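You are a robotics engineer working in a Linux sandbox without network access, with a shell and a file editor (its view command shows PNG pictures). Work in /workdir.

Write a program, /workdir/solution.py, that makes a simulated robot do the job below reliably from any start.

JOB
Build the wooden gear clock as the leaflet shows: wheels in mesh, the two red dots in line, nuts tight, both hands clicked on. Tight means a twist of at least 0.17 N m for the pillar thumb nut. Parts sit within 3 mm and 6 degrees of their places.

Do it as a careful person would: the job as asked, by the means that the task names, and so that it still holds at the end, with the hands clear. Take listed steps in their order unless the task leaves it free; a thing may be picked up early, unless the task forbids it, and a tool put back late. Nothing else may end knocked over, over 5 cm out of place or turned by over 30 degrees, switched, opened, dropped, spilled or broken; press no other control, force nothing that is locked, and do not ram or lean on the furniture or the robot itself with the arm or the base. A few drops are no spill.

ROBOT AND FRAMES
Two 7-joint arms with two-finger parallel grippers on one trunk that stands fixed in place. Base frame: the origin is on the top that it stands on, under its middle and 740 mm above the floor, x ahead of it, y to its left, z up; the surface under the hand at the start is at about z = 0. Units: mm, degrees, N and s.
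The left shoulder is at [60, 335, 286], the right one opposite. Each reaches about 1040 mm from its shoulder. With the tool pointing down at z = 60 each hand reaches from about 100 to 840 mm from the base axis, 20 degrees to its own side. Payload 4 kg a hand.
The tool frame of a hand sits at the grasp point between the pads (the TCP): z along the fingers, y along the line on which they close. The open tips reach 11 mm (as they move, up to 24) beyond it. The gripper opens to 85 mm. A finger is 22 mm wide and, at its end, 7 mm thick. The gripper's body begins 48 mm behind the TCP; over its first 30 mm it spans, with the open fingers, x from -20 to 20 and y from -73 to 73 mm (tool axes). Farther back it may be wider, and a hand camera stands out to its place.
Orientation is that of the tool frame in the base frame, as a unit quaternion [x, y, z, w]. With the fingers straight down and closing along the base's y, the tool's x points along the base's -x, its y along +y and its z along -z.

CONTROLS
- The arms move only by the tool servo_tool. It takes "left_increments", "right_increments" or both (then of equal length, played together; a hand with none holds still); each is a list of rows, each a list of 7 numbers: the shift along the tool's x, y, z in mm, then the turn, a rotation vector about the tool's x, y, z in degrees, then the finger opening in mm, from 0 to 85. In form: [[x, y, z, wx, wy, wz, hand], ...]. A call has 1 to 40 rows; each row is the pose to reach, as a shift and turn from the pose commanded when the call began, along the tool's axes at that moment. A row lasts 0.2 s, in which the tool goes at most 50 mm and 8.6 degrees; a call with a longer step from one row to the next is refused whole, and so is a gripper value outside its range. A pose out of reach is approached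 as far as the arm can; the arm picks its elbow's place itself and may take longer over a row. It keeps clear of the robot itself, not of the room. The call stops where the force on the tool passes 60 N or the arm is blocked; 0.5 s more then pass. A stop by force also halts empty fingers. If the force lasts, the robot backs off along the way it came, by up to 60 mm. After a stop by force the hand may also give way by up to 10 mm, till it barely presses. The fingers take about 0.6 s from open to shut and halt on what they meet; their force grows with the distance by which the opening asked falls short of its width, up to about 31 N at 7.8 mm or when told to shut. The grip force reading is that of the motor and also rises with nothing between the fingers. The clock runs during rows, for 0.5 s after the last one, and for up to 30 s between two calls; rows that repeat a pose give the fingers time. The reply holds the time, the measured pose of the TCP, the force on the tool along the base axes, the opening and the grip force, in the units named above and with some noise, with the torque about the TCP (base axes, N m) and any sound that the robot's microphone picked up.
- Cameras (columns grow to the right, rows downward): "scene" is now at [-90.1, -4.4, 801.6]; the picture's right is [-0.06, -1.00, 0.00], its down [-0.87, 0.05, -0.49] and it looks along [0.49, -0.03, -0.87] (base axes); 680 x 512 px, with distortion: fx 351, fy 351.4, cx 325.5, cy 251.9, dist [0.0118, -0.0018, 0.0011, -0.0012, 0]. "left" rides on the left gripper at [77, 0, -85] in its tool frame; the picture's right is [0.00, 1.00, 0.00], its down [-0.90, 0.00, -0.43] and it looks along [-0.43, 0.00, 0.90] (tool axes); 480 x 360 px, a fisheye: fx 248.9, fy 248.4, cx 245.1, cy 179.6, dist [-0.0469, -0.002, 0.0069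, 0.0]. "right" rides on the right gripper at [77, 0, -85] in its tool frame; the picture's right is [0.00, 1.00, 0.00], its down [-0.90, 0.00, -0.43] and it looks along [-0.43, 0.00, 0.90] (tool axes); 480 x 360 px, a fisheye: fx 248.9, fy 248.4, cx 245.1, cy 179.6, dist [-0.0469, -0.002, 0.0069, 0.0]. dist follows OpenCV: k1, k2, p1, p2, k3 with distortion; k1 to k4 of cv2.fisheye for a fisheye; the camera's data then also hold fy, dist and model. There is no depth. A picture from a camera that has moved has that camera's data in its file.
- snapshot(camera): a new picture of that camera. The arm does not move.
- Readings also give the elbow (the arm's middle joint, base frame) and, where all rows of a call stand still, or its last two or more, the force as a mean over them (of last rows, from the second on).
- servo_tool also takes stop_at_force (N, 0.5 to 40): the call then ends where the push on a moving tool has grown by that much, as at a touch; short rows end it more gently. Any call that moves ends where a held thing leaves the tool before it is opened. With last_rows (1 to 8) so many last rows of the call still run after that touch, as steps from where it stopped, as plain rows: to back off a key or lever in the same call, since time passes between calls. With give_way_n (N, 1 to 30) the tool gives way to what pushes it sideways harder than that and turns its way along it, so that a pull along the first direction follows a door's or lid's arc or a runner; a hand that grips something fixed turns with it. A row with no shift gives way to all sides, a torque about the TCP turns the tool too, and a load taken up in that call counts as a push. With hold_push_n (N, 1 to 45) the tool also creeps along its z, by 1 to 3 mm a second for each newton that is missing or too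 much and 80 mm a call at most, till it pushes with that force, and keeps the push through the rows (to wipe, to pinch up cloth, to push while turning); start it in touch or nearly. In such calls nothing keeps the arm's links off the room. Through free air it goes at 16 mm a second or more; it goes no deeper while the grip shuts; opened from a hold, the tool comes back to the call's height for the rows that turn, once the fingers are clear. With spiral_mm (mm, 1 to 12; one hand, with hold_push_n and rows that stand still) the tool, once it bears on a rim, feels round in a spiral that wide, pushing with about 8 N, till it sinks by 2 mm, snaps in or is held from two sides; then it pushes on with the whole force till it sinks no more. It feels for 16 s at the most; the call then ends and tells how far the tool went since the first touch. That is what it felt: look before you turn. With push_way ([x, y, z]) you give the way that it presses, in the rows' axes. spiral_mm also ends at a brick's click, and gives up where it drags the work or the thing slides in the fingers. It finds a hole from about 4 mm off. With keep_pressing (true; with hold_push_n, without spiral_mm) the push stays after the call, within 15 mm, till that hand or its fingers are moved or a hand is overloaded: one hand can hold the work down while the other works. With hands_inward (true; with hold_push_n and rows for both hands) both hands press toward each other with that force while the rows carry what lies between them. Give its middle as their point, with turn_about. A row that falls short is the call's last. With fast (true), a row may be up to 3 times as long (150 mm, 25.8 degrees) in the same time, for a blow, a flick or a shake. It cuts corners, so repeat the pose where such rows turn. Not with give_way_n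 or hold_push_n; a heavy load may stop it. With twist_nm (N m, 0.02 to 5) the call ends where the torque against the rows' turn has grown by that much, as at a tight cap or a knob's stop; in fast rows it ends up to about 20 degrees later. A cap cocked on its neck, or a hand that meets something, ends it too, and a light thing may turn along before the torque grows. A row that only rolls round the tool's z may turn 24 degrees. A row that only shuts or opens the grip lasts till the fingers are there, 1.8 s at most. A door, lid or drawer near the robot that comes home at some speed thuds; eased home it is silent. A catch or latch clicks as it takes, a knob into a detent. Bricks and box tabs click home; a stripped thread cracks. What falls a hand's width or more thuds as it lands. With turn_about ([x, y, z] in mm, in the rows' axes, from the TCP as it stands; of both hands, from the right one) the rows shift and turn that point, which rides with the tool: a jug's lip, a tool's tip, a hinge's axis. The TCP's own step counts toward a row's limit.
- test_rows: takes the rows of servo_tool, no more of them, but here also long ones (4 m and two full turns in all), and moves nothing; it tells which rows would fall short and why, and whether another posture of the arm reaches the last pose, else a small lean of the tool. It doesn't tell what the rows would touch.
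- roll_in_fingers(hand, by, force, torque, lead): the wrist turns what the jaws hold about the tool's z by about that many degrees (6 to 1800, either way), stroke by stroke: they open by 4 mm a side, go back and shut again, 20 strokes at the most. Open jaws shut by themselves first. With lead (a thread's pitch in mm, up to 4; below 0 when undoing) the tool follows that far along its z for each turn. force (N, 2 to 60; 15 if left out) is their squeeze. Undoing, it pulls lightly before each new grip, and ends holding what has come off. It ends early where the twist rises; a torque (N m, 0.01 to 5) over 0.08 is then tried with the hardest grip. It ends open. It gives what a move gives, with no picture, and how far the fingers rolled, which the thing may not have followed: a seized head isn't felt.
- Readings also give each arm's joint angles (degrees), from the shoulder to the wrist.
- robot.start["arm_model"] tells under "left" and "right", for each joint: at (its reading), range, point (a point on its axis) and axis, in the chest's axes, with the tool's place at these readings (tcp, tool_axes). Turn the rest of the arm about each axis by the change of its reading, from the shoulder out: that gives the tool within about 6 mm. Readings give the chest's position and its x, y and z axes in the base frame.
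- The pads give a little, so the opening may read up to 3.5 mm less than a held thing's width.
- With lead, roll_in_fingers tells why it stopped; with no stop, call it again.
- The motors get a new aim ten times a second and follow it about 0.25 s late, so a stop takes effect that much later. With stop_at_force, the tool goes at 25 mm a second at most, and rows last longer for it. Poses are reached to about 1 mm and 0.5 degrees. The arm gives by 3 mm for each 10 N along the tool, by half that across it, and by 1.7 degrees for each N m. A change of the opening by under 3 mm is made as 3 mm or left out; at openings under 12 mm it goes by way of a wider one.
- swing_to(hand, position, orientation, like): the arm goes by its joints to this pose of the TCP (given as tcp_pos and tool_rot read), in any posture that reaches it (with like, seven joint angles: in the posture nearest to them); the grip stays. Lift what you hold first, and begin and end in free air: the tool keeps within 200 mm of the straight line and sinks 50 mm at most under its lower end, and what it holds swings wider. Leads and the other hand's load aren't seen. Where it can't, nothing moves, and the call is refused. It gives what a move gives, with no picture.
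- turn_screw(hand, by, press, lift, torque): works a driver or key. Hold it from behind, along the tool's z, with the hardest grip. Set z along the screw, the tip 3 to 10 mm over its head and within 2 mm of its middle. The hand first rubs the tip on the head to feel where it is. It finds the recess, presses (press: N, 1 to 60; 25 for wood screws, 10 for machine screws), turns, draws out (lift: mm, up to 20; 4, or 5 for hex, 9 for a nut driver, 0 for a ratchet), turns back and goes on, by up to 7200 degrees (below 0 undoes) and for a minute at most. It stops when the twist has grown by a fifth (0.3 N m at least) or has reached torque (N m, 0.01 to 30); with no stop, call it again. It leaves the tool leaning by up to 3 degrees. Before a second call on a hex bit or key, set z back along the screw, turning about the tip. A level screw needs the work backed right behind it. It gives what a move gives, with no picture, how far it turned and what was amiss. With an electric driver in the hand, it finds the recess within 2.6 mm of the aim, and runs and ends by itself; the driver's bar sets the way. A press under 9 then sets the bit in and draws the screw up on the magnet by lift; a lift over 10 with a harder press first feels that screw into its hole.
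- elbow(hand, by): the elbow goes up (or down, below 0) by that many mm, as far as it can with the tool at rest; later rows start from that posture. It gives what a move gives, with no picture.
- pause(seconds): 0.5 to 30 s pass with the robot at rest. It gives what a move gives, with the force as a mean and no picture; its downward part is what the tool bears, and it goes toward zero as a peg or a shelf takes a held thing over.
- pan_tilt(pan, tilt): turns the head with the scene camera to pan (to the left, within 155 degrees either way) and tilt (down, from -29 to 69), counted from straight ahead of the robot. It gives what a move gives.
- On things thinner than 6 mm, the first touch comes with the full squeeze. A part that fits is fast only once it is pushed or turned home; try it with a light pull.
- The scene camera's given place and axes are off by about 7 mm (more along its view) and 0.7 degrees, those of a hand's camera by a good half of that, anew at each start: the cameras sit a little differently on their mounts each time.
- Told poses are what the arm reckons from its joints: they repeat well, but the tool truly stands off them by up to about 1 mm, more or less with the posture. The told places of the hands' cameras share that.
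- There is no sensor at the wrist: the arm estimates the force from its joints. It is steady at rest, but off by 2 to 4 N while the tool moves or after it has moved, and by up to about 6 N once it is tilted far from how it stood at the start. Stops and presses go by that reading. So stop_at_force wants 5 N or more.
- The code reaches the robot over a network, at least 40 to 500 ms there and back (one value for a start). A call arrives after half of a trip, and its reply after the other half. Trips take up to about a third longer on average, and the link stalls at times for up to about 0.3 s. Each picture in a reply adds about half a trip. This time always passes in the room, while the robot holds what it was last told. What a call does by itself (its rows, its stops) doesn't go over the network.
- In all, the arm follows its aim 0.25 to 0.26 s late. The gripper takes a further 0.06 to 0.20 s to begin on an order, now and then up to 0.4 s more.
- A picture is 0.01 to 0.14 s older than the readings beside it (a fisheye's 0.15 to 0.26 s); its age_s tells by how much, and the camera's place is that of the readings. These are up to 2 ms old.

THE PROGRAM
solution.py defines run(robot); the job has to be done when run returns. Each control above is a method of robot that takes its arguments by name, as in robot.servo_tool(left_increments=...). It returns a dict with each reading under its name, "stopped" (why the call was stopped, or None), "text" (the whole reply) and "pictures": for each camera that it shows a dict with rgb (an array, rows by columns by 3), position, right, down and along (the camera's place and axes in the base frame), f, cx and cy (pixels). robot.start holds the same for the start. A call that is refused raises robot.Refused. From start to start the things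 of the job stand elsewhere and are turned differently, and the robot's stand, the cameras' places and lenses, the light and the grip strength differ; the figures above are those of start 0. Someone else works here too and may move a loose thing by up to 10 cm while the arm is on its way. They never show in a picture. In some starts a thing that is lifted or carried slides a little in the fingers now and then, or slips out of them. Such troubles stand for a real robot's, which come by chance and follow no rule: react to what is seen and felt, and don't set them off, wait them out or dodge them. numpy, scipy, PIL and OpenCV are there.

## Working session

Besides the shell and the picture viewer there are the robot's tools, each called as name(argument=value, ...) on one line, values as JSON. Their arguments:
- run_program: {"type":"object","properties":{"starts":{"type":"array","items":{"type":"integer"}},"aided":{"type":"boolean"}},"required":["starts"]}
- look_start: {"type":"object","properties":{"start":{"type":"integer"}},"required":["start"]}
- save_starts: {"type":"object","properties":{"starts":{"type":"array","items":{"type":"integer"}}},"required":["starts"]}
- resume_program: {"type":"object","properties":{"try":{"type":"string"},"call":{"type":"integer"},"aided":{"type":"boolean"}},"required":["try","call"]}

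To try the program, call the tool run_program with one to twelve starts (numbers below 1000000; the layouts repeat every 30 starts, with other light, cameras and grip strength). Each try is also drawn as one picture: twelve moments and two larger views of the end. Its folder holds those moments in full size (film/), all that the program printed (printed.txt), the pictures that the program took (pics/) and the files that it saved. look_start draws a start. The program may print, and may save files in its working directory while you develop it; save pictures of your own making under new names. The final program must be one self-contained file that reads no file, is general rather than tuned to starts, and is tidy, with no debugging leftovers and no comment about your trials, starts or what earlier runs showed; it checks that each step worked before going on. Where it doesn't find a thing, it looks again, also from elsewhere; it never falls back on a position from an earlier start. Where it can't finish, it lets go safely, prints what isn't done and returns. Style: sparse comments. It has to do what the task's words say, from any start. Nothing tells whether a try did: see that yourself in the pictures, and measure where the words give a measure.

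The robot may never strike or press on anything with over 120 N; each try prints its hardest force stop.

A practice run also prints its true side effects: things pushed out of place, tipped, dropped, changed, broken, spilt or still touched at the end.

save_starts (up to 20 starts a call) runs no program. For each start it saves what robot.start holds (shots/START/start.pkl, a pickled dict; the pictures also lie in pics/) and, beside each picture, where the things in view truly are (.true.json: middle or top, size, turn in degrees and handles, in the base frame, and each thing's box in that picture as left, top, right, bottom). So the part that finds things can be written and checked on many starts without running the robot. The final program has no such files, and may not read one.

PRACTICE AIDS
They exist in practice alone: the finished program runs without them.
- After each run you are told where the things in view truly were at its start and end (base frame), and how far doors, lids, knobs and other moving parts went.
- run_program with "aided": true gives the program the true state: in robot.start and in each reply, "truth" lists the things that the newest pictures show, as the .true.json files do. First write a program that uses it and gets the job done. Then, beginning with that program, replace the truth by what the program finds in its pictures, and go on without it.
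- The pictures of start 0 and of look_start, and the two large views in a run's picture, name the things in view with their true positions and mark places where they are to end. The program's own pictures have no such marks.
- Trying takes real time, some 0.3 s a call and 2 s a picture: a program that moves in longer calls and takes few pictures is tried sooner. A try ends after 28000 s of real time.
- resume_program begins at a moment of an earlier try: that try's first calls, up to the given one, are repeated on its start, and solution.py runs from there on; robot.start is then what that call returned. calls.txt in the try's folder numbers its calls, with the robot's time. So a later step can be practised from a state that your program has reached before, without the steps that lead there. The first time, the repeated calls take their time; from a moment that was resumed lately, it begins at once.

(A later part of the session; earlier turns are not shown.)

```bash
cd /workdir/dev; wc head.py shapes.py vision.py motion.py grips.py task.py; cat head.py shapes.py
```

```text
   57   153  1295 head.py
  233  1501 11383 shapes.py
  361  2220 17860 vision.py
  225  1344 11508 motion.py
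  109   690  4981 grips.py
  666  3860 34930 task.py
 1651  9768 81957 total
"""Builds the wooden gear clock with two arms, guided by the cameras and by touch."""
import math
from contextlib import suppress
from dataclasses import dataclass, replace
from functools import cached_property, lru_cache
from itertools import product

import cv2
import numpy as np
from scipy.ndimage import gaussian_filter1d
from scipy.spatial.transform import Rotation

UP = np.array([0., 0., 1.])


class Trouble(Exception):
    """A step did not work as expected."""


class OutOfReach(Trouble):
    """The arm has no way to the pose that is needed."""


def wrap(angle, period=360.):
    return (angle + period / 2) % period - period / 2


def heading(angle):
    a = np.radians(angle)
    return np.stack([np.cos(a), np.sin(a), 0 * a], -1)


def bearing(vector):
    return math.degrees(math.atan2(vector[1], vector[0]))


def apart(a, b):
    return math.hypot(a[0] - b[0], a[1] - b[1])


def unit(v):
    return v / (np.linalg.norm(v, axis=-1, keepdims=True) + 1e-12)


def at_height(point, z):
    return np.array([point[0], point[1], z], float)


def turn(vector):
    """Rotation matrix of a rotation vector in degrees."""
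    return cv2.Rodrigues(np.radians(np.asarray(vector, float)))[0]


def turn_vector(matrix):
    return Rotation.from_matrix(matrix).as_rotvec(degrees=True)




# ---------------------------------------------------------------- the parts

def circle(radius, z, centre=(0., 0.)):
    """Points on an edge, each with the stretch of edge that it stands for."""
    n = int(np.clip(radius * 4, 16, 160))
    angles = np.arange(n) * 360 / n
    return np.hstack([heading(angles) * radius + [*centre, z], heading(angles + 90) * 2 * np.pi * radius / n])


def segment(a, b):
    a, b = np.array(a, float), np.array(b, float)
    n = max(2, round(np.linalg.norm(b - a) / 1.5))
    return np.hstack([a + np.outer((np.arange(n) + .5) / n, b - a), np.tile((b - a) / n, (n, 1))])


@dataclass(frozen=True)
class Drum:
    radius: float
    low: float
    high: float
    bore: float = 0.
    centre: tuple = (0., 0.)
    smooth: bool = True


@dataclass(eq=False)
class Shape:
    """A part as drums about upright axes, with its foot at z = 0 and any pointer or dot along x."""
    name: str
    drums: list
    rims: list          # (radius, z) of the round edges about its axis
    marks: list = ()    # the edges that show how it is turned
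    period: float = 0.  # the turn after which the marks repeat
    skin: list = ()     # (material, radius, z) of bands on its surface
    floors: tuple = ()  # heights at which it may rest
    grip: tuple = ()    # the width between the pads and the lowest that the finger tips may go
    tint: tuple = ()    # for a part that may lie on its side: weights of log red, green and blue that make it stand out
    dot: tuple = ()     # the middle of its red dot

    def __post_init__(self):
        self.edges = np.vstack([circle(*rim) for rim in self.rims] + list(self.marks))
        self.radius = max(d.radius for d in self.drums)
        self.height = max(d.high for d in self.drums)
        self.lying_tilt = 90 if len(self.drums) == 1 else 101


@dataclass(eq=False)
class Part:
    shape: Shape
    pos: np.ndarray
    axes: np.ndarray
    score: float = 0.

    @property
    def spin(self):
        return bearing(self.axes[:, 0])

    @property
    def tilt(self):
        return math.degrees(math.acos(np.clip(self.axes[2, 2], -1, 1)))

    @property
    def stands(self):
        return self.tilt < 40

    @property
    def middle(self):
        return self.point([0, 0, self.shape.height / 2])

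    @property
    def bottom(self):
        lean = math.sin(math.radians(self.tilt))
        return min(self.point(UP * z)[2] - d.radius * lean for d in self.shape.drums for z in (d.low, d.high))

    def point(self, local):
        return self.pos + np.asarray(local, float) @ self.axes.T

    def moved(self, shift, twist=(0, 0, 0)):
        """Shifted, and turned about its middle."""
        spin = turn(twist)
        return replace(self, pos=self.middle + shift + spin @ (self.pos - self.middle), axes=spin @ self.axes)

    def swung(self, pivot, angle):
        """Turned about the upright line through `pivot`."""
        spin = turn(UP * angle)
        return replace(self, pos=pivot + spin @ (self.pos - pivot), axes=spin @ self.axes)

    def within(self, pos, axes):
        """The part as seen from the frame at `pos` with these axes."""
        return replace(self, pos=(self.pos - pos) @ axes, axes=axes.T @ self.axes)

    def carried(self, pos, axes):
        """The reverse of `within`."""
        return replace(self, pos=pos + axes @ self.pos, axes=axes @ self.axes)

    def distance(self, points):
        """How far the points are from the part's drums; below 0 inside."""
        local = (np.atleast_2d(points) - self.pos) @ self.axes
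        gaps = []
        for drum in self.shape.drums:
            radial = np.hypot(*(local[:, :2] - drum.centre).T)
            across = np.maximum(radial - drum.radius, drum.bore - radial if drum.bore else -np.inf)
            gaps.append(np.maximum(across, np.maximum(drum.low - local[:, 2], local[:, 2] - drum.high)))
        return np.min(gaps, axis=0)

    def holds(self, point):
        return self.distance(point)[0] < 2

    def hides(self, points, eye):
        points, eye = (points - self.pos) @ self.axes, (eye - self.pos) @ self.axes
        way = eye - points
        way[:, 2] += 1e-9
        hidden = np.zeros(len(points), bool)
        for drum in self.shape.drums:
            ends = np.sort((np.array([drum.low + .1, drum.high - .1]) - points[:, 2:]) / way[:, 2:], axis=1).clip(0, 1)
            off = points[:, :2] - drum.centre
            closest = np.clip(-(off * way[:, :2]).sum(1) / ((way[:, :2] ** 2).sum(1) + 1e-9), *ends.T)
            radii = np.linalg.norm(off[:, None] + np.c_[ends, closest][..., None] * way[:, None, :2], axis=2)
            hidden |= (ends[:, 1] > ends[:, 0]) & (radii.min(1) < drum.radius - .1) & (radii.max(1) > drum.bore + .1)
        return hidden

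    def outline(self, eye):
        """The edges and the flanks of the drums as seen from `eye`."""
        pieces, local = [self.shape.edges], (eye - self.pos) @ self.axes
        for drum in self.shape.drums:
            away = apart(local, drum.centre)
            if drum.smooth and drum.high - drum.low > 4 and away > drum.radius * 1.2:
                for side in (-1, 1):
                    angle = bearing(local[:2] - drum.centre) + side * math.degrees(math.acos(drum.radius / away))
                    flank = heading(angle)[:2] * drum.radius + drum.centre
                    pieces.append(segment([*flank, drum.low], [*flank, drum.high]))
        edges = np.vstack(pieces)
        return self.point(edges[:, :3]), edges[:, 3:] @ self.axes.T


def upright(shape, pos, spin=0.):
    return Part(shape, np.array(pos, float), turn([0, 0, spin]))


def core(part):
    return replace(part, shape=replace(part.shape, marks=())) if part.shape.marks else part


def spokes(count, inner, outer, width, z, end_width=None):
    """Both sides of evenly spread teeth, spokes or pointers."""
    ends = np.array([[inner, width / 2, z], [outer, (end_width or width) / 2, z]])
    return [segment(*(ends * [1, side, 1]) @ turn([0, 0, k * 360 / count]).T)
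            for k in range(count) for side in (-1, 1)]


# Ranges of log(red / green), log(green / blue) and log brightness against the picture's median.
BRASS = (-.15, .3), (.34, 2), (-2, 2)
COPPER = (.25, .7), (.05, .45), (-2, 1)
MAPLE = (-.1, .13), (.07, .32), (-.4, 2)
WALNUT = (.08, .5), (0, .3), (-2, 1)
BLACK = (-.08, .08), (-.1, .13), (-3, -.1)
YELLOW, RED = (.2, .8, -1), (1, -.9, -.1)

PLATE_TOP, RING_TOP = 31., 61.
DOT = heading(0.) * 66
HOLE = heading(135.) * 60
STUDS = [heading(angle) * 92.5 for angle in (-45., 75., -165.)]

PLATE = Shape('back plate',
              [Drum(112, 15, 31, smooth=False), Drum(9, 31, 32.5), Drum(4.65, 32.5, 67)]
              + [Drum(3, 31, 69, centre=tuple(stud[:2])) for stud in STUDS],
              [(112, 31), (9, 32.5), (4.65, 32.5), (4.65, 67)],
              marks=[circle(5, 31, DOT[:2]), circle(5, 31, HOLE[:2])]
              + [circle(*rim, stud[:2]) for stud in STUDS for rim in ((3, 31), (2.6, 69.3))],
              period=360, skin=[(WALNUT, 72, 31.1), (WALNUT, 109, 31.1)], floors=(0,), dot=(DOT[0], 0, 31.1))
CANNON = Shape('cannon pinion', [Drum(17.5, 0, 8.5, smooth=False), Drum(7.7, 8.5, 45), Drum(7, 45, 52)],
               [(4.4, 52), (7, 52)], marks=spokes(10, 12, 16, 3.8, 8.5), period=36,
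               skin=[(COPPER, 10, 8.6), (COPPER, 7.8, 22), (COPPER, 7.8, 38)],
               floors=(0, 12, 18, 31), grip=(15.4, 24), tint=RED)
PIN = Shape('arbor pin', [Drum(4.65, .4, 8), Drum(9, 8, 9.8), Drum(4.65, 9.8, 35.4)],
            [(4.6, 35.4), (9, 9.6), (4.65, 9.8), (4.6, .4)],
            skin=[(BRASS, 4.7, 17), (BRASS, 4.7, 29), (BRASS, 6.5, 9.9)],
            floors=(0, 13, 31), grip=(9.3, 13), tint=YELLOW)
MINUTE_WHEEL = Shape('minute wheel', [Drum(47.5, 0, 8.2, smooth=False), Drum(15, 8.2, 20.2, smooth=False)],
                     [(32.8, 8.3), (4.9, 20.3)], marks=spokes(30, 42.5, 46, 4.4, 8.3) + spokes(5, 19, 31, 9, 8.3),
                     period=72, skin=[(MAPLE, 37, 8.3), (COPPER, 7.5, 20.3)], floors=(0, 12, 20, 31), grip=(29, 10))
PINION = Shape('minute pinion', MINUTE_WHEEL.drums, [], marks=spokes(8, 9.5, 13, 3.6, 20.3), period=45)
HOUR_WHEEL = Shape('hour wheel', [Drum(50.5, 0, 8.2, smooth=False), Drum(12.35, 8.2, 29), Drum(11.25, 29, 35)],
                   [(35.8, 8.3), (18.3, 8.3), (12.35, 8.6), (12.2, 29), (11.25, 35), (8.15, 35)],
                   marks=spokes(32, 45.5, 49, 4.4, 8.3) + spokes(4, 20, 34, 9, 8.3), period=90,
                   skin=[(MAPLE, 40, 8.3)], floors=(0, 12, 20, 31), grip=(24, 12))
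PILLAR = Shape('ring pillar', [Drum(8.6, 0, 24)], [(8.6, 24), (3.4, 24), (8.6, 0), (3.4, 0)],
               skin=[(COPPER, 6, 24), (COPPER, 6, 0), (COPPER, 8.7, 12)],
               floors=(0, 13.5, 31), grip=(17.2, 7), tint=RED)
RING = Shape('chapter ring', [Drum(104.9, 0, 6, bore=79.8, smooth=False)], [(104.9, 6), (79.8, 6)],
             marks=[circle(7, 6, (92.5, 0))] + [circle(3.5, 6, s[:2]) for s in STUDS], period=360,
             skin=[(MAPLE, 84, 6)], floors=(0, 12, 20), grip=(25.1, -4), dot=(92.5, 0, 6.1))
NUT = Shape('thumb nut', [Drum(10.8, 0, 11)], [(10.85, 11), (3, 11), (10.75, 0), (3, 0)],
            skin=[(BRASS, 7, 11), (BRASS, 7, 0), (BRASS, 10.9, 5.5)],
            floors=(0, 13.5, 31, 61), grip=(21.2, 2), tint=YELLOW)
SHORT_HAND = Shape('short hand', [Drum(15.5, 0, 6)], [(15.5, 6), (11, 6), (15.5, .3)],
                   marks=spokes(1, 16, 58, 10, 6, end_width=2), period=360,
                   skin=[(BLACK, 13.2, 6)], floors=(0, 12, 20, 31, 50, 61), grip=(31, .7))
LONG_HAND = Shape('long hand', [Drum(11.5, 0, 6)], [(11.4, 6), (6.9, 6), (11.5, .3)],
                  marks=spokes(1, 12, 85, 8, 6, end_width=2), period=360,
                  skin=[(BLACK, 9.2, 6)], floors=(0, 12, 20, 31, 50, 61), grip=(22.5, .7))
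POINTERS = SHORT_HAND, LONG_HAND
PAD_EDGES = [([11, 49.45, -22], [11, 49.45, 4]), ([11, 44.27, -23], [11, 44.27, 4]),
             ([11, 45, -26.65], [11, 49, -26.65]), ([11, 44, 7.45], [11, 48, 7.45]),
             ([-8, 42.6, 10.43], [6, 42.6, 10.43]), ([-11, 42.83, -15], [-11, 42.83, 6])]
PADS = Shape('open finger pads', [Drum(0, 0, 0)], [],
             [segment(*np.multiply(ends, [1, side, 1])) for ends in PAD_EDGES for side in (1, -1)])


def joined(parts):
    """The plate with the parts that sit on it, given in its frame, as one shape."""
    drums, marks = list(PLATE.drums), list(PLATE.marks)
    for part in parts:
        x, y, z = part.pos
        drums += [replace(d, low=d.low + z, high=d.high + z, centre=(x, y)) for d in part.shape.drums]
        edges = (part if part.shape is RING else core(part)).shape.edges
        marks.append(np.hstack([part.point(edges[:, :3]), edges[:, 3:] @ part.axes.T]))
    return replace(PLATE, drums=drums, marks=marks)


def around(shape, centre):
    """The shape with only those edges that lie near the upright line through `centre`."""
    near = np.hypot(*(shape.edges[:, :2] - centre[:2]).T) < 12.4
    drums = [replace(d, smooth=d.smooth and d.radius < 12.4 and apart(d.centre, centre) < 1) for d in shape.drums]
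    return replace(shape, drums=drums, rims=[], marks=[shape.edges[near]])


def either_way_up(part):
    """The part, and its mirror image where both of its ends are alike."""
    twins = [part, part.moved(0, part.axes[:, 0] * 180)] if part.shape in (PILLAR, NUT) else [part]
    return [twin for twin in twins if twin.tilt < 150]
```

```bash
cd /workdir/dev; cat motion.py grips.py
```

```text
# ---------------------------------------------------------------- arms

CAMERA_PLACE = np.array([77., 0., -85.])
UPPER_ARM, FOREARM, WRIST_BACK = 421., 314., 310.
REACH = (258., 705.)
SAFE_HEIGHT = 122.
FORWARD_LIMIT = 500.


def tool_axes(yaw, pitch=0.):
    """Fingers down with the camera behind the heading `yaw`; pitch swings the tips toward that heading."""
    return turn([0, 0, yaw]) @ turn([0, 180 - pitch, 0])


def tip_reach(gap):
    """How far the finger tips stand beyond the TCP at this opening."""
    return math.sqrt(57.15 ** 2 - (gap / 2 - 6) ** 2) - 33.15


class Hand:
    def __init__(self, robot, side):
        self.robot, self.side = robot, side
        self.sign = 1 if side == 'left' else -1
        start = robot.start
        self.shoulder = np.array(start['chest position']) + start['arm_model'][side]['point'][1]
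        self.mount = np.zeros(6)
        self.parked = False
        self.held, self.held_gap = None, 0.
        self.sounds = []
        self.read(start)
        self.aim = self.pos, self.axes
        self.opening = min(85., self.gap)

    def read(self, reply):
        self.pos = np.array(reply[self.side + '_tcp_pos'], float)
        self.axes = Rotation.from_quat(reply[self.side + '_tool_rot']).as_matrix()
        self.force = np.array(reply[self.side + '_ft_force'], float)
        self.gap = reply[self.side + '_finger_gap']
        self.joints = reply[self.side + '_joint angles']
        self.stopped = reply['stopped']
        self.sounds += [line for line in reply['text'].splitlines() if line.startswith('heard')]

    @property
    def load(self):
        return self.held.carried(self.pos, self.axes)

    @property
    def clicked(self):
        return any('snap' in sound or 'click' in sound for sound in self.sounds)

    def wrist(self, pos, yaw, pitch):
        return pos - WRIST_BACK * tool_axes(yaw, pitch)[:, 2] - self.shoulder

    @property
    def pitch(self):
        axes = self.aim[1]
        return math.degrees(math.atan2(axes[:, 2] @ np.cross(axes[:, 1], UP), -axes[2, 2]))

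    @property
    def yaw(self):
        """The tool's heading, counted on through the range of the last joint."""
        pos, axes = self.aim
        rolled = self.joints[6] + self.joints[4] * math.cos(math.radians(self.joints[5]))
        rough = bearing(pos - WRIST_BACK * axes[:, 2] - self.shoulder) + self.sign * (180 - rolled)
        return rough + wrap(bearing(axes[:, 1]) - 90 - rough)

    def reaches(self, pos, yaw, pitch):
        wrist, axes = self.wrist(pos, yaw, pitch), tool_axes(yaw, pitch)
        span, way = np.linalg.norm(wrist), bearing(wrist)
        if not (REACH[0] < span < REACH[1] and 20 < self.sign * (yaw - way) < 340 and math.hypot(*wrist[:2]) > 200):
            return False
        droop = math.acos((FOREARM ** 2 + span ** 2 - UPPER_ARM ** 2) / (2 * FOREARM * span)) - math.asin(wrist[2] / span)
        if (heading(way) * math.cos(droop) - UP * math.sin(droop)) @ axes[:, 2] < math.cos(math.radians(110)):
            return False
        return apart(pos + axes @ CAMERA_PLACE, self.shoulder) > 92 and apart(pos, self.shoulder) > 70

    def rows(self, poses):
        start, axes = self.aim
        return [[*map(float, axes.T @ (p - start)), *map(float, turn_vector(axes.T @ r)), float(self.opening)]
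                for p, r in poses]

    def play(self, poses, gap=None, **options):
        """Runs through (position, axes) poses and keeps track of where the arm is now aimed."""
        self.opening = self.opening if gap is None else gap
        start = self.aim[0]
        self.read(self.robot.servo_tool(**{self.side + '_increments': self.rows(poses)}, **options))
        pos, axes = poses[-1]
        if self.stopped:
            way = unit(pos - start)
            pos = start + way * (way @ (self.pos - start))
        shift, twist = self.pos - pos, turn_vector(self.axes @ axes.T)
        lost = np.linalg.norm(shift) > 1.8 or np.linalg.norm(twist) > 1.1 or 'hold_push_n' in options
        share = 1. if lost else .2
        self.aim = pos + share * shift, turn(share * twist) @ axes
        if self.held and (self.gap < self.held_gap - 4 or 'left the tool' in (self.stopped or '')):
            self.held = None
            raise Trouble('it slipped out of the fingers')

    def line(self, pos, axes=None, step=30., **options):
        """A short straight move, `step` mm a row."""
        start, first = self.aim
        twist = np.zeros(3) if axes is None else turn_vector(axes @ first.T)
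        n = min(40, max(1, math.ceil(np.linalg.norm(pos - start) / step), math.ceil(np.linalg.norm(twist) / 8)))
        self.play([(start + t * (pos - start), turn(t * twist) @ first) for t in np.arange(1, n + 1) / n], **options)

    def shift(self, by, **options):
        self.line(self.aim[0] + by, **options)

    def stir(self, pose, radius, pivot, twist):
        """Presses down lightly while circling round the pose and rocking about the upright line through `pivot`."""
        centre, poses = at_height(pose.pos, self.aim[0][2]), []
        for k in range(1, 19):
            spin = turn(UP * twist * math.sin(math.radians(40 * k)))
            poses.append((pivot + spin @ (centre - pivot) + heading(30. * k) * radius * (k < 17), spin @ pose.axes))
        self.play(poses, hold_push_n=7, push_way=(-UP @ self.aim[1]).tolist())

    def set_gap(self, gap):
        self.held = None
        self.play([self.aim], gap=gap)

    def take_over(self, reply):
        self.read(reply)
        self.aim = self.pos, self.axes

    def look(self):
        self.read(self.robot.pause(seconds=.5))
        return Picture(self.robot.snapshot(camera=self.side)['pictures'][self.side], self)

    def route(self, pos, yaw, pitch, via):
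        """Poses up to the height `via`, across with the wrist kept off the shoulder, and down."""
        start, yaw0, pitch0 = self.aim[0], self.yaw, self.pitch
        first, last = at_height(start, max(start[2], via)), at_height(pos, max(pos[2], via))
        wrist0, wrist1 = self.wrist(first, yaw0, pitch0), self.wrist(last, yaw, pitch)
        nearest = min(REACH[0] + 10, np.linalg.norm(wrist0), np.linalg.norm(wrist1))
        narrowest = min(220, math.hypot(*wrist0[:2]), math.hypot(*wrist1[:2]))
        roll0, roll1 = yaw0 - bearing(wrist0), yaw - bearing(wrist1)
        shares = np.linspace(0, 1, 81)[1:]
        dense = [(start + t * (first - start), yaw0, pitch0) for t in shares[3::4]]
        for t in shares:
            wrist, lean = wrist0 + t * (wrist1 - wrist0), pitch0 + t * (pitch - pitch0)
            wrist[2] = first[2] + t * (last[2] - first[2]) + WRIST_BACK * math.cos(math.radians(lean)) - self.shoulder[2]
            least = max(narrowest, math.sqrt(max(0., nearest ** 2 - wrist[2] ** 2)))
            wrist[:2] *= max(1., least / math.hypot(*wrist[:2]))
            way = bearing(wrist) + roll0 + t * (roll1 - roll0)
            dense.append((self.shoulder + wrist + WRIST_BACK * tool_axes(way, lean)[:, 2], way, lean))
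        dense += [(last + t * (pos - last), yaw, pitch) for t in shares[3::4]]
        poses, kept = [], (start, yaw0, pitch0)
        for i, (here, ahead) in enumerate(zip(dense, dense[1:])):
            far = np.linalg.norm(ahead[0] - kept[0]) > 42 or math.hypot(ahead[1] - kept[1], ahead[2] - kept[2]) > 7.9
            corner = i in (19, 99) and np.linalg.norm(here[0] - kept[0]) > 5
            if far or corner:
                kept = here
                poses.append((here[0], tool_axes(here[1], here[2])))
        return poses + [(pos, tool_axes(yaw, pitch))]

    def rehearse(self, poses):
        poses = poses[::-math.ceil(len(poses) / 40)][::-1]
        try:
            return 'fall short' not in self.robot.test_rows(**{self.side + '_increments': self.rows(poses)})['text']
        except self.robot.Refused:
            return False

    def can_travel(self, *goal):
        """Whether the route is within reach, once the shoulder joints are unwound where they are near their ends."""
        wound = max(abs(self.joints[0]), abs(self.joints[2]))
        if wound < 150 and self.rehearse(self.route(*goal)):
            return True
        if wound < 100:
            return False
        self.park()
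        return self.rehearse(self.route(*goal))

    def travel(self, pos, yaw, pitch, via, gap=None):
        """A move through free air."""
        self.parked = False
        for attempt in range(4):
            poses = self.route(pos, yaw, pitch, via)
            calls = math.ceil(len(poses) / 20) if abs(yaw - self.yaw) > 165 else math.ceil(len(poses) / 40)
            for part in np.array_split(np.arange(len(poses)), calls):
                self.play([poses[i] for i in part], gap=gap)
                if self.stopped or np.linalg.norm(self.pos - poses[part[-1]][0]) > 8:
                    break
            if np.linalg.norm(self.pos - pos) < 3 and np.linalg.norm(turn_vector(self.axes.T @ poses[-1][1])) < 1.5:
                return
            if self.stopped and 'force' in self.stopped:
                break
        raise OutOfReach(f'the {self.side} arm did not get to {pos.round()}')

    def turned_for(self, pos, yaw):
        """The same heading, counted so that it lies in the range of the last joint."""
        middle = bearing(pos - self.shoulder) + self.sign * 180
        return middle + wrap(yaw - middle)

    def park(self):
        """Out of the way, high up on its own side and with the elbow up."""
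        if self.parked:
            return
        pos, yaw, gap = np.array([330., self.sign * 470, 360]), self.sign * 90, None if self.held else 85
        if abs(self.joints[0]) < 90 and abs(self.joints[2]) < 50 and self.can_travel(pos, yaw, 0, 200):
            self.travel(pos, yaw, 0, 200, gap=gap)
        else:
            log('   swing', self.side, self.joints, self.pos)  #DBG
            self.shift(UP * max(1., pos[2] - self.pos[2]), gap=gap)
            self.take_over(self.robot.swing_to(hand=self.side, position=pos.tolist(),
                                               orientation=Rotation.from_matrix(tool_axes(yaw)).as_quat().tolist(),
                                               like=[self.sign * 25, 5, 0, 95, 0, 80, 115]))
        self.parked = True

    def view(self, point, distance, slant=15., yaw=None, lean=0.):
        """A picture of `point` from about this distance, `slant` degrees off the tool's axis."""
        ray, options = np.array([-math.sin(math.radians(slant)), 0, math.cos(math.radians(slant))]), []
        wanted = self.yaw if yaw is None else yaw
        for pitch in (0, -10, 10, -20, 20, -30, 30, -40):
            for way in wanted + np.arange(-180, 180, 15):
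                axes = tool_axes(way, pitch)
                back = max(distance, (SAFE_HEIGHT + 30 * bool(self.held) - point[2] + (axes @ CAMERA_PLACE)[2]) / -(axes @ ray)[2])
                pos = point - axes @ (CAMERA_PLACE + back * ray)
                way = self.turned_for(pos, way)
                if back < 450 and self.reaches(pos, way, pitch) and pos[0] < FORWARD_LIMIT:
                    options.append((abs(way - wanted) + 5 * abs(pitch - lean), pos, way, pitch))
        for _, pos, way, pitch in sorted(options, key=lambda option: option[0])[:25]:
            if self.can_travel(pos, way, pitch, SAFE_HEIGHT):
                self.travel(pos, way, pitch, SAFE_HEIGHT + 30 * bool(self.held), gap=None if self.held else 85)
                return self.look()
        raise OutOfReach(f'the {self.side} arm cannot look at {point.round()}')


# ---------------------------------------------------------------- grips

@dataclass
class Pose:
    pos: np.ndarray
    axes: np.ndarray
    yaw: float
    pitch: float


def box_points(low, high):
    size = max(5., np.max(high - low) / 6)
    ticks = [np.linspace(a, b, math.ceil((b - a) / size) + 1) for a, b in zip(low, high)]
    points = np.stack(np.meshgrid(*ticks), -1).reshape(-1, 3)
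    return points[((points == low) | (points == high)).any(1)]


@lru_cache
def gripper_points(gap):
    camera = CAMERA_PLACE + [[-30, -20, -30], [20, 20, 12]]
    wrist = np.array([[-46., -46, -340], [50, 46, -160]])
    return np.vstack([box_points(*box) for box in (*gripper_boxes(gap), camera, wrist)])


def clearance(pose, gap, obstacles, backdrop):
    """The room between the hand and the parts, the boards and the leaflet that leans behind them."""
    local = gripper_points(round(gap))
    points = pose.pos + local @ pose.axes.T
    room = points[local[:, 2] < -12, 2].min() - 14
    if abs(pose.pitch) > 15:
        room = min(room, (backdrop + .55 * points[:, 2] - points[:, 0]).min())
    low = points[points[:, 2] < 110]
    return min([room] + [part.distance(low).min() for part in obstacles if len(low)])


def grips_on(part):
    """(cost, pose) for each way to take the part."""
    width, lowest = part.shape.grip
    axis, tip = part.axes[:, 2], tip_reach(width)
    if part.shape is RING:
        ways = [(angle + side, part.point(heading(angle) * 92.35) - part.pos)
                for angle in np.arange(0., 360, 15) for side in (-90, 90)]
        ways, pitches = [(part.spin + yaw, off) for yaw, off in ways], (0, -10, 10)
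    elif part.shape.period == 360:
        ways, pitches = [(part.spin, 0), (part.spin + 180, 0)], (0, -8, 8, -16)
    elif part.stands:
        ways = [(yaw, 0) for yaw in np.arange(0., 360, 7.5)]
        pitches = (0, -8, 8, -16, 16, -24, 24, -32, 32, -40, 40, -48)
    else:
        ways, pitches = [(bearing(axis), 0), (bearing(axis) + 180, 0)], range(-65, 45, 5)
    for yaw, off in ways:
        for pitch in pitches:
            axes = tool_axes(yaw, pitch)
            across, along = axes[:, 0], axes[:, 2]
            lean = math.degrees(math.asin(np.clip(across @ axis, -1, 1)))
            if along @ axis > .65:
                continue
            # The corner of the pads that is nearest to the foot goes down to `lowest`.
            corner = part.pos + off + axis * (lowest + 1.8 * part.shape.radius * max(0., along @ axis))
            if part.stands:
                sideways = 11 * max(0., 1 - abs(lean) / 25)
                corner -= np.sign(lean) * sideways * (across - axis * (across @ axis))
            pos = corner + np.sign(lean) * 11 * across - tip * along
            if not part.stands:
                lift = unit(UP - axis * axis[2])
                floor = max(part.bottom + 2.5, part.middle[2] - 9)
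                pos += lift * (floor - (pos + tip * along)[2] + 11 * abs(across[2])) / lift[2]
            askew = math.degrees(math.asin(np.clip(axes[:, 1] @ axis, -1, 1)))
            yield math.hypot(pitch, lean) + 2 * abs(askew), Pose(pos, axes, yaw, pitch)


def in_grip(part, pos, axes):
    """The part in the tool frame, once the pads have centred and squared it."""
    held = part.within(pos, axes)
    axis = held.axes[:, 2]
    held = held.moved(0, np.degrees(np.cross(axis, unit(axis * [1, 0, 1]))))
    sideways = math.copysign(92.35, held.pos[1]) if part.shape is RING else 0.
    return replace(held, pos=np.array([held.pos[0], sideways, held.pos[2]]))


def pose_for(held, goal, yaw, period=0.):
    """The tool pose, headed about `yaw`, that puts the held part at the goal; its spin counts modulo `period`."""
    axes = goal.axes @ held.axes.T
    exact = bearing(axes[:, 1]) - 90
    yaw += wrap(exact - yaw, period) if period else 0.
    axes = turn(UP * (yaw - exact)) @ axes
    return Pose(goal.pos - axes @ held.pos, axes, yaw, math.degrees(math.atan2(-axes[2, 0], -axes[2, 2])))


def peek_place(pose, height):
    """From here the camera looks along the fingers, past anything that they hold, at where the pose would put them."""
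    return at_height(pose.pos - pose.axes @ [65, 0, 70], height)


def clutter(part, pose, gap, picture):
    """How unlike the rest of the surface it looks where the finger tips come down."""
    floor = part.bottom
    tips = [[x, side * (gap / 2 + y), tip_reach(gap)] for x in range(-12, 13, 4) for y in (1, 5, 9) for side in (1, -1)]
    under = (pose.pos + tips @ pose.axes.T) * [1, 1, 0] + floor * UP
    around = at_height(part.middle, floor) + heading(np.arange(0., 360, 10)) * (part.shape.radius + 7)
    tones = []
    for points in (under, around):
        points = points[picture.shows(points, [part])]
        if len(points) < 5:
            return 0.
        tones.append(-np.diff(np.log(sample(picture.rgb, picture.project(points)) + 10)))
    return np.mean(np.linalg.norm(tones[0] - np.median(tones[1], axis=0), axis=1) > .16)
```

```bash
cd /workdir/dev; sed -n 1,340p task.py
```

```text
# ---------------------------------------------------------------- the job

@dataclass(eq=False)
class Seat(Part):
    """A part where it belongs, in the frame of the plate."""
    depth: float = 0.   # how far it slides from the first touch to its seat; 0 for a mere rest
    period: float = 0.  # the turn after which it fits again; 0 if it fits anyhow
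    mate: Shape = None  # the pinion that it has to mesh with


def seat_of(shape, spot, z, spin=0., **traits):
    return Seat(shape, at_height(spot, z), turn(UP * spin), **traits)


CENTRE = np.zeros(3)
SEATS = [seat_of(CANNON, CENTRE, 33, depth=34),
         seat_of(PIN, HOLE, 23, depth=8),
         seat_of(MINUTE_WHEEL, HOLE, 33, depth=25.5, period=360 / 30, mate=CANNON),
         seat_of(HOUR_WHEEL, CENTRE, 42, depth=43, period=360 / 32, mate=PINION),
         *[seat_of(PILLAR, stud, 31, depth=38.5) for stud in STUDS],
         seat_of(RING, CENTRE, 55, depth=14.5, period=360),
         *[seat_of(NUT, stud, 66.5, depth=3.1) for stud in STUDS],
         seat_of(SHORT_HAND, CENTRE, 72, 55, depth=5, period=360),
         seat_of(LONG_HAND, CENTRE, 80, -60, depth=5, period=360)]
BAYS = (15., 255.)
THREAD = 6 * 360.  # how far a nut turns from the tip of its stud till it meets the ring
TIGHT = .25
SPARE = 10.
ATTEMPTS = 6


@dataclass
class Plan:
    cost: float
    part: Part
    pose: Pose
    target: Seat


def overlap(a, b):
    twins = a.shape is b.shape and apart(a.middle, b.middle) < 1.5 * a.shape.radius
    return twins or a.holds(b.middle) or b.holds(a.middle)


def on_seat(goal, picture):
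    """The best fit of a part anywhere on its way down to the goal."""
    shape, pictures = goal.shape, [picture]
    part = Part(shape, goal.pos + UP * goal.depth / 2, goal.axes)
    part = replace(slide(core(part), pictures, goal.depth / 2 + 7, .5, ways=UP[None]), shape=shape)
    if shape.period:
        part = spun(part, pictures, reach=40 if shape in POINTERS else 180)
    lean = 2 * (shape.radius > 40)
    part = rated(refine(part, pictures, (.3, .3, 2, lean, lean, 2)), pictures)
    return replace(part, score=min(part.score, marks_match(part, pictures) + .1)) if shape in POINTERS else part


def carrying_height(held):
    return max(SAFE_HEIGHT, 100 + math.hypot(held.pos[0], held.pos[2]))


class Job:
    def __init__(self, robot):
        self.robot = robot
        self.hands = Hand(robot, 'left'), Hand(robot, 'right')
        self.hand = self.hands[0]
        self.plate = None
        self.levels = {}
        self.todo = list(SEATS)
        self.built = []
        self.loose = []
        self.last_seen = None
        self.failed_grips = []
        self.way_back = None
        self.offered = False

    @property
    def clock(self):
        """The plate with all that has been put on it."""
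        return replace(self.plate, shape=joined(self.built))

    def goal(self, seat):
        return seat.carried(self.plate.pos, self.plate.axes)

    def others(self, part):
        near = [other for other in self.loose if apart(other.pos, part.pos) < 180 and other.score > .3]
        return [self.clock] + [other for other in near if other is not part and not overlap(other, part)]

    def use(self, hand):
        """Makes way for this hand, and takes heights as its arm reckons them."""
        self.hand = hand
        self.hands[hand is self.hands[0]].park()
        if hand.side in self.levels:
            self.plate = replace(self.plate, pos=at_height(self.plate.pos, self.levels[hand.side]))

    # ------------------------------------------------------------ finding things

    def sweep(self, hand, x=300., distance=310., ys=(430, 290, 150, 10, -130)):
        self.use(hand)
        pictures = []
        for y in ys:
            with suppress(OutOfReach):
                pictures.append(hand.view(np.array([x, hand.sign * y, 20.]), distance, 0, hand.sign * 90))
        return pictures

    def find_plate(self, pictures):
        hand = self.hand
        for x in (300., 200., 400., None):
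            found = standing(joined(self.built), pictures, [hand.load] if hand.held else []) if pictures else []
            log('plate?', [(p.pos, p.spin, p.score) for p in found[:2]])  #DBG
            for plate in sorted(found, key=lambda p: -p.score):
                if plate.score > SURE and marks_match(plate, nearest_views(pictures, plate.middle)) > .2:
                    self.plate = upright(PLATE, at_height(plate.pos, self.levels.get(hand.side, plate.pos[2])), plate.spin)
                    return
            pictures = self.sweep(hand, x, ys=(150, 10, -130)) if x else ()
        raise Trouble('the back plate is not to be seen')

    def track_plate(self, picture, others=(), spot=None):
        """Fits the whole clock to the picture, and then the edges round the spot; False if it is not there."""
        pictures = [picture]
        shifted = slide(self.clock, pictures, 6, 1, others)
        clock, turned = [refine(guess, pictures, (3, 3, 0, 0, 0, 2), others, reaches=(5, 3, 2, 1.5))
                         for guess in (shifted, spun(shifted, pictures, others, reach=16))]
        clock = turned if turned.score > clock.score + .03 else clock
        log('   plate', clock.pos - self.plate.pos, wrap(clock.spin - self.plate.spin), clock.score, err(clock))  #DBG
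        if clock.score < SURE:
            return False
        if spot is not None:
            near = replace(clock, shape=around(clock.shape, spot))
            near = refine(near, pictures, (.7, .7, 0, 0, 0, 0), others, reaches=(2, 1.5))
            log('   near', near.pos - clock.pos, near.score); show('seat', picture, [near], others, near.point(at_height(spot, 50)))  #DBG
            clock = near if near.score > .3 else clock
        self.plate = replace(clock, shape=PLATE)
        return True

    def calibrate(self, hand):
        """Sweeps this side of the table and learns how the camera sits on the hand."""
        for _ in range(3):
            pictures = self.sweep(hand)
            for picture in pictures:
                hand.mount = np.zeros(6)
                if seat_camera(picture) > .65:
                    break
            self.find_plate(pictures)
            top = self.plate.point(PLATE_TOP * UP)
            views = [hand.view(top, 215, 12, bearing(top - hand.shoulder) + hand.sign * way, lean)
                     for way, lean in ((130, 0), (220, 0), (130, 10), (45, -20))]
            views += nearest_views(pictures, top, 2)
            plate = refine(self.plate, views, [5, 5, 5, .3, .3, 3], reaches=(7, 5, 3, 2, 1.5, 1.5), mount_slack=MOUNT_SLACK)
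            log('calibrated', hand.side, hand.mount, plate.pos, plate.spin, plate.tilt, [match(plate, [view])[0] for view in views], err(plate))  #DBG
            if all(match(plate, [view])[0] > SURE for view in views):
                self.plate = upright(PLATE, plate.pos, plate.spin)
                self.levels[hand.side] = plate.pos[2]
                return pictures
        raise Trouble(f'the {hand.side} camera does not agree with the arm')

    def lacking(self, shape, least=0.):
        return sum(seat.shape is shape for seat in self.todo) - sum(p.shape is shape and p.score > least for p in self.loose)

    def take_stock(self, sweeps, shapes):
        """Adds what the pictures show of these shapes to the loose parts; gives the less likely finds."""
        found = list(self.loose)
        for search in (standing, fallen):
            others = [self.clock] + [part for part in self.loose if part.score > .45]
            for shape in shapes:
                if search is standing or self.lacking(shape, .45) > 0:
                    found += [part for pictures in sweeps if pictures for part in search(shape, pictures, others)]
            self.loose, spare = [], []
            for part in sorted(found, key=lambda p: -p.score):
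                if part.score > .25 and not any(overlap(part, other) for other in [self.clock, *self.loose]):
                    (self.loose if self.lacking(part.shape) > 0 else spare).append(part)
        for part in [p for p in self.loose + spare[:3] if p.shape in shapes]: log('   stock' if part in self.loose else '   spare', part.shape.name, part.middle, part.tilt, part.score, err(part))  #DBG
        return spare

    def survey(self):
        for hand in self.hands:
            hand.park()
        sweeps = [self.calibrate(hand) for hand in self.hands]
        self.take_stock(sweeps, list(dict.fromkeys(seat.shape for seat in self.todo)))

    def guesses(self, shape):
        """Places where a part of this shape may be, looking further and further for it."""
        def known():
            return sorted((part for part in self.loose if part.shape is shape), key=lambda part: -part.score)

        def seen_in(pictures):
            spare = self.take_stock([pictures], [shape])
            return known() + [part for part in spare if part.shape is shape][:1]

        yield from known()
        spot = at_height(self.plate.pos if self.last_seen is None else self.last_seen, 20)
        hands = sorted(self.hands, key=lambda hand: apart(spot, hand.shoulder) - 200 * (hand is self.hand))
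        self.use(hands[0])
        with suppress(OutOfReach):
            yield from seen_in([hands[0].view(spot, 250, slant) for slant in (-5, 22)])
        for x, distance, ys in ((300., 310., (430, 290, 150, 10)), (170., 230., (520, 410, 300, 190, 80, -30)),
                                (400., 230., (520, 410, 300, 190, 80, -30))):
            for hand in hands:
                yield from seen_in(self.sweep(hand, x, distance, ys))

    def inspect(self, hand, guess):
        """The best fit of the part in two close pictures of where it is thought to be, and the first of them."""
        self.use(hand)
        shape, others = guess.shape, self.others(guess)
        distance, slants = (260, (4, 18)) if shape is RING else (180, (-3, 27))
        pictures = [hand.view(guess.middle, distance, slant) for slant in slants]
        fits = [level_or_leaning(guess, pictures, others)]
        if shape.tint and (fits[0].score < PLAIN or not guess.stands):
            fits.append(lying(shape, pictures, guess.middle, pictures[0].eye, others))
        if max(fit.score for fit in fits) < PLAIN:
            about = [level_or_leaning(fit, pictures, others) for fit in standing(shape, pictures, others)[:3]]
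            about += fallen(shape, pictures, others + [fit for fit in fits + about if fit.score > SURE])
            fits += [fit for fit in about if not overlap(fit, self.clock)]
        part = max(fits, key=lambda fit: fit.score)
        log('inspected', hand.side, part.shape.name, part.pos, part.tilt, part.spin, part.score, [f.score for f in fits], err(part))  #DBG
        for picture in pictures: show('inspect', picture, [part], others, prior=guess)  #DBG
        return part, pictures[0]

    def find(self, seat):
        """A close look at a part for this seat, with the hand that is best placed to take it."""
        for guess in self.guesses(seat.shape):
            for _ in range(3):
                hand = min(self.hands, key=lambda hand: self.effort(hand, guess, seat))
                self.loose = [other for other in self.loose if not (other.shape is seat.shape and overlap(other, guess))]
                try:
                    part, picture = self.inspect(hand, guess)
                except OutOfReach:
                    break
                if max(part.score, guess.score) > SURE:
                    self.last_seen = (part if part.score > SURE else guess).middle
                if part.score < .3:
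                    break
                if apart(part.middle, guess.middle) < 25 and part.stands == guess.stands:
                    if part.score < SURE:
                        break
                    return part, picture
                guess = part
        raise Trouble('it is not to be seen')

    # ------------------------------------------------------------ planning

    def room(self, pose, width, parts):
        return clearance(pose, width + SPARE, parts, self.plate.pos[0] + 170)

    def rests(self, shape):
        """Flat places between the studs where a part can be set down and gripped anew."""
        if shape is RING:
            return []
        radius, z = (92.5, RING_TOP) if any(part.shape is RING for part in self.built) else (80, PLATE_TOP)
        period = 360 if shape.period == 360 else 0
        return [seat_of(shape, heading(bay) * radius, z, bay + side, period=period)
                for bay in BAYS for side in ((90, -90) if period else (0,))]

    def turnings(self, part):
        """Rests for the lying part, turned so that it can be stood up from there."""
        rests, options = self.rests(part.shape), []
        for rest, angle in product(rests, range(0, 360, 30)):
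            laid = part.moved(0, unit(np.cross(UP, part.axes[:, 2])) * (part.shape.lying_tilt - part.tilt))
            laid = laid.moved(rest.pos - at_height(laid.middle, laid.bottom), UP * angle)
            laid = Seat(part.shape, laid.pos, laid.axes, period=360)
            costs = [plan.cost for hand in self.hands for plan in self.grips(hand, self.goal(laid), rests)]
            options += [(min(costs), laid)] if costs else []
        return [laid for _, laid in sorted(options, key=lambda option: option[0])[:10]]

    def placings(self, hand, held, seat):
        """Tool poses that seat the held part, those that need little turning first."""
        goal = self.goal(seat)
        others = self.others(goal)
        for swing in [0] if seat.period == 360 else sorted(range(-180, 180, 15), key=abs):
            pose = pose_for(held, goal, hand.yaw + swing, seat.period)
            if pose.pitch > (25 if seat.depth else 62) or pose.pitch < (-25 if seat.depth else -68):
                return
            pose.yaw = hand.turned_for(pose.pos, pose.yaw)
            places = pose.pos, peek_place(pose, carrying_height(held))
            if all(hand.reaches(place, pose.yaw + play, pose.pitch) for place in places for play in (-8, 8)):
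                lift = 0 if seat.depth else 4.5
                if self.room(replace(pose, pos=pose.pos + UP * lift), seat.shape.grip[0], others) > max(2., lift):
                    yield pose

    def grips(self, hand, part, targets, picture=None):
        """The best plan, or with a picture the best few, by which this hand takes the part to one of the targets."""
        width, others, plans = part.shape.grip[0], self.others(part), []
        ways = [(cost, twin, pose) for twin in either_way_up(part) for cost, pose in grips_on(twin)]
        for cost, twin, pose in sorted(ways, key=lambda way: way[0]):
            if len(plans) >= (40 if picture else 1):
                break
            pose.yaw = hand.turned_for(pose.pos, pose.yaw)
            if not all(hand.reaches(pose.pos + UP * lift, pose.yaw, pose.pitch) for lift in (0, 50)):
                continue
            room, held = self.room(pose, width, others), in_grip(twin, pose.pos, pose.axes)
            target = room > 1 and next((target for target in targets if any(self.placings(hand, held, target))), None)
            if not target:
                continue
            cost += abs(pose.yaw - hand.yaw) / 25 + 3 * max(0., 5 - room) + .4 * max(0., pose.pitch)
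            cost += sum(40 for side, yaw in self.failed_grips if side == hand.side and abs(wrap(yaw - pose.yaw, 180)) < 25)
            if picture:
                cost += 40 * clutter(twin, pose, width + SPARE, picture)
                cost += 8 * (not hand.reaches(peek_place(pose, SAFE_HEIGHT), pose.yaw, pose.pitch))
            plans.append(Plan(cost, twin, pose, target))
        return sorted(plans, key=lambda plan: plan.cost)

    def plans(self, hand, part, seat, picture=None):
        """Ways to the seat, or else to a rest from which that is easier."""
        for stage in range(0 if part.stands else 1, 2 if part.stands else 3):
            targets = [seat] if stage == 0 else self.rests(part.shape) if stage == 1 else self.turnings(part)
            if plans := self.grips(hand, part, targets, picture):
                return [replace(plan, cost=plan.cost + 120 * stage) for plan in plans]
        return []

    def effort(self, hand, part, seat):
        plans = self.plans(hand, part, seat)
        refusals = sum(side == hand.side for side, _ in self.failed_grips)
        return (plans[0].cost if plans else 500) + apart(part.pos, hand.shoulder) / 12 + 30 * refusals

    # ------------------------------------------------------------ taking and setting down

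    def take(self, part, seat, picture):
        """Grips and lifts the part; gives the seat or rest that it is to go to."""
        hand, width = self.hand, part.shape.grip[0]
        for plan in self.plans(hand, part, seat, picture):
            pose = plan.pose
            if hand.can_travel(pose.pos, pose.yaw, pose.pitch, SAFE_HEIGHT):
                break
        else:
            self.loose.append(part)
            self.failed_grips += [(hand.side, 0.), (hand.side, 90.)]
            raise Trouble(f'the {hand.side} hand cannot get at it')
        log('grip', hand.side, plan.cost, pose.pos, pose.yaw, pose.pitch, 'to seat' if plan.target is seat else 'to rest T%.0f' % plan.target.tilt)  #DBG
        part, others, pictures = plan.part, self.others(part), []
        peek, hover = peek_place(pose, SAFE_HEIGHT), pose.pos + 35 * UP
        can_peek = hand.reaches(peek, pose.yaw, pose.pitch) and hand.can_travel(peek, pose.yaw, pose.pitch, SAFE_HEIGHT)
        for place in (peek, hover) if can_peek else (hover,):
            hand.travel(place, pose.yaw, pose.pitch, SAFE_HEIGHT, gap=width + SPARE)
            pictures.append(hand.look())
        seen = slide(part, pictures, 2, 1, others, np.eye(3)[:2 + can_peek])
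        seen = rated(refine(seen, pictures, (2, 2, 2 if can_peek else .3, 0, 0, 1), others), pictures, others)
        log('hover', seen.pos - part.pos, seen.score, err(seen)); [show('hover', p, [seen], others, prior=part) for p in pictures]  #DBG
        if rated(seen, pictures[-1:], others).score < .28:
            raise Trouble('it is no longer where it was')
        pose.pos = pose.pos + seen.pos - part.pos
        hand.line(pose.pos, pose.axes, step=4, stop_at_force=8)
```

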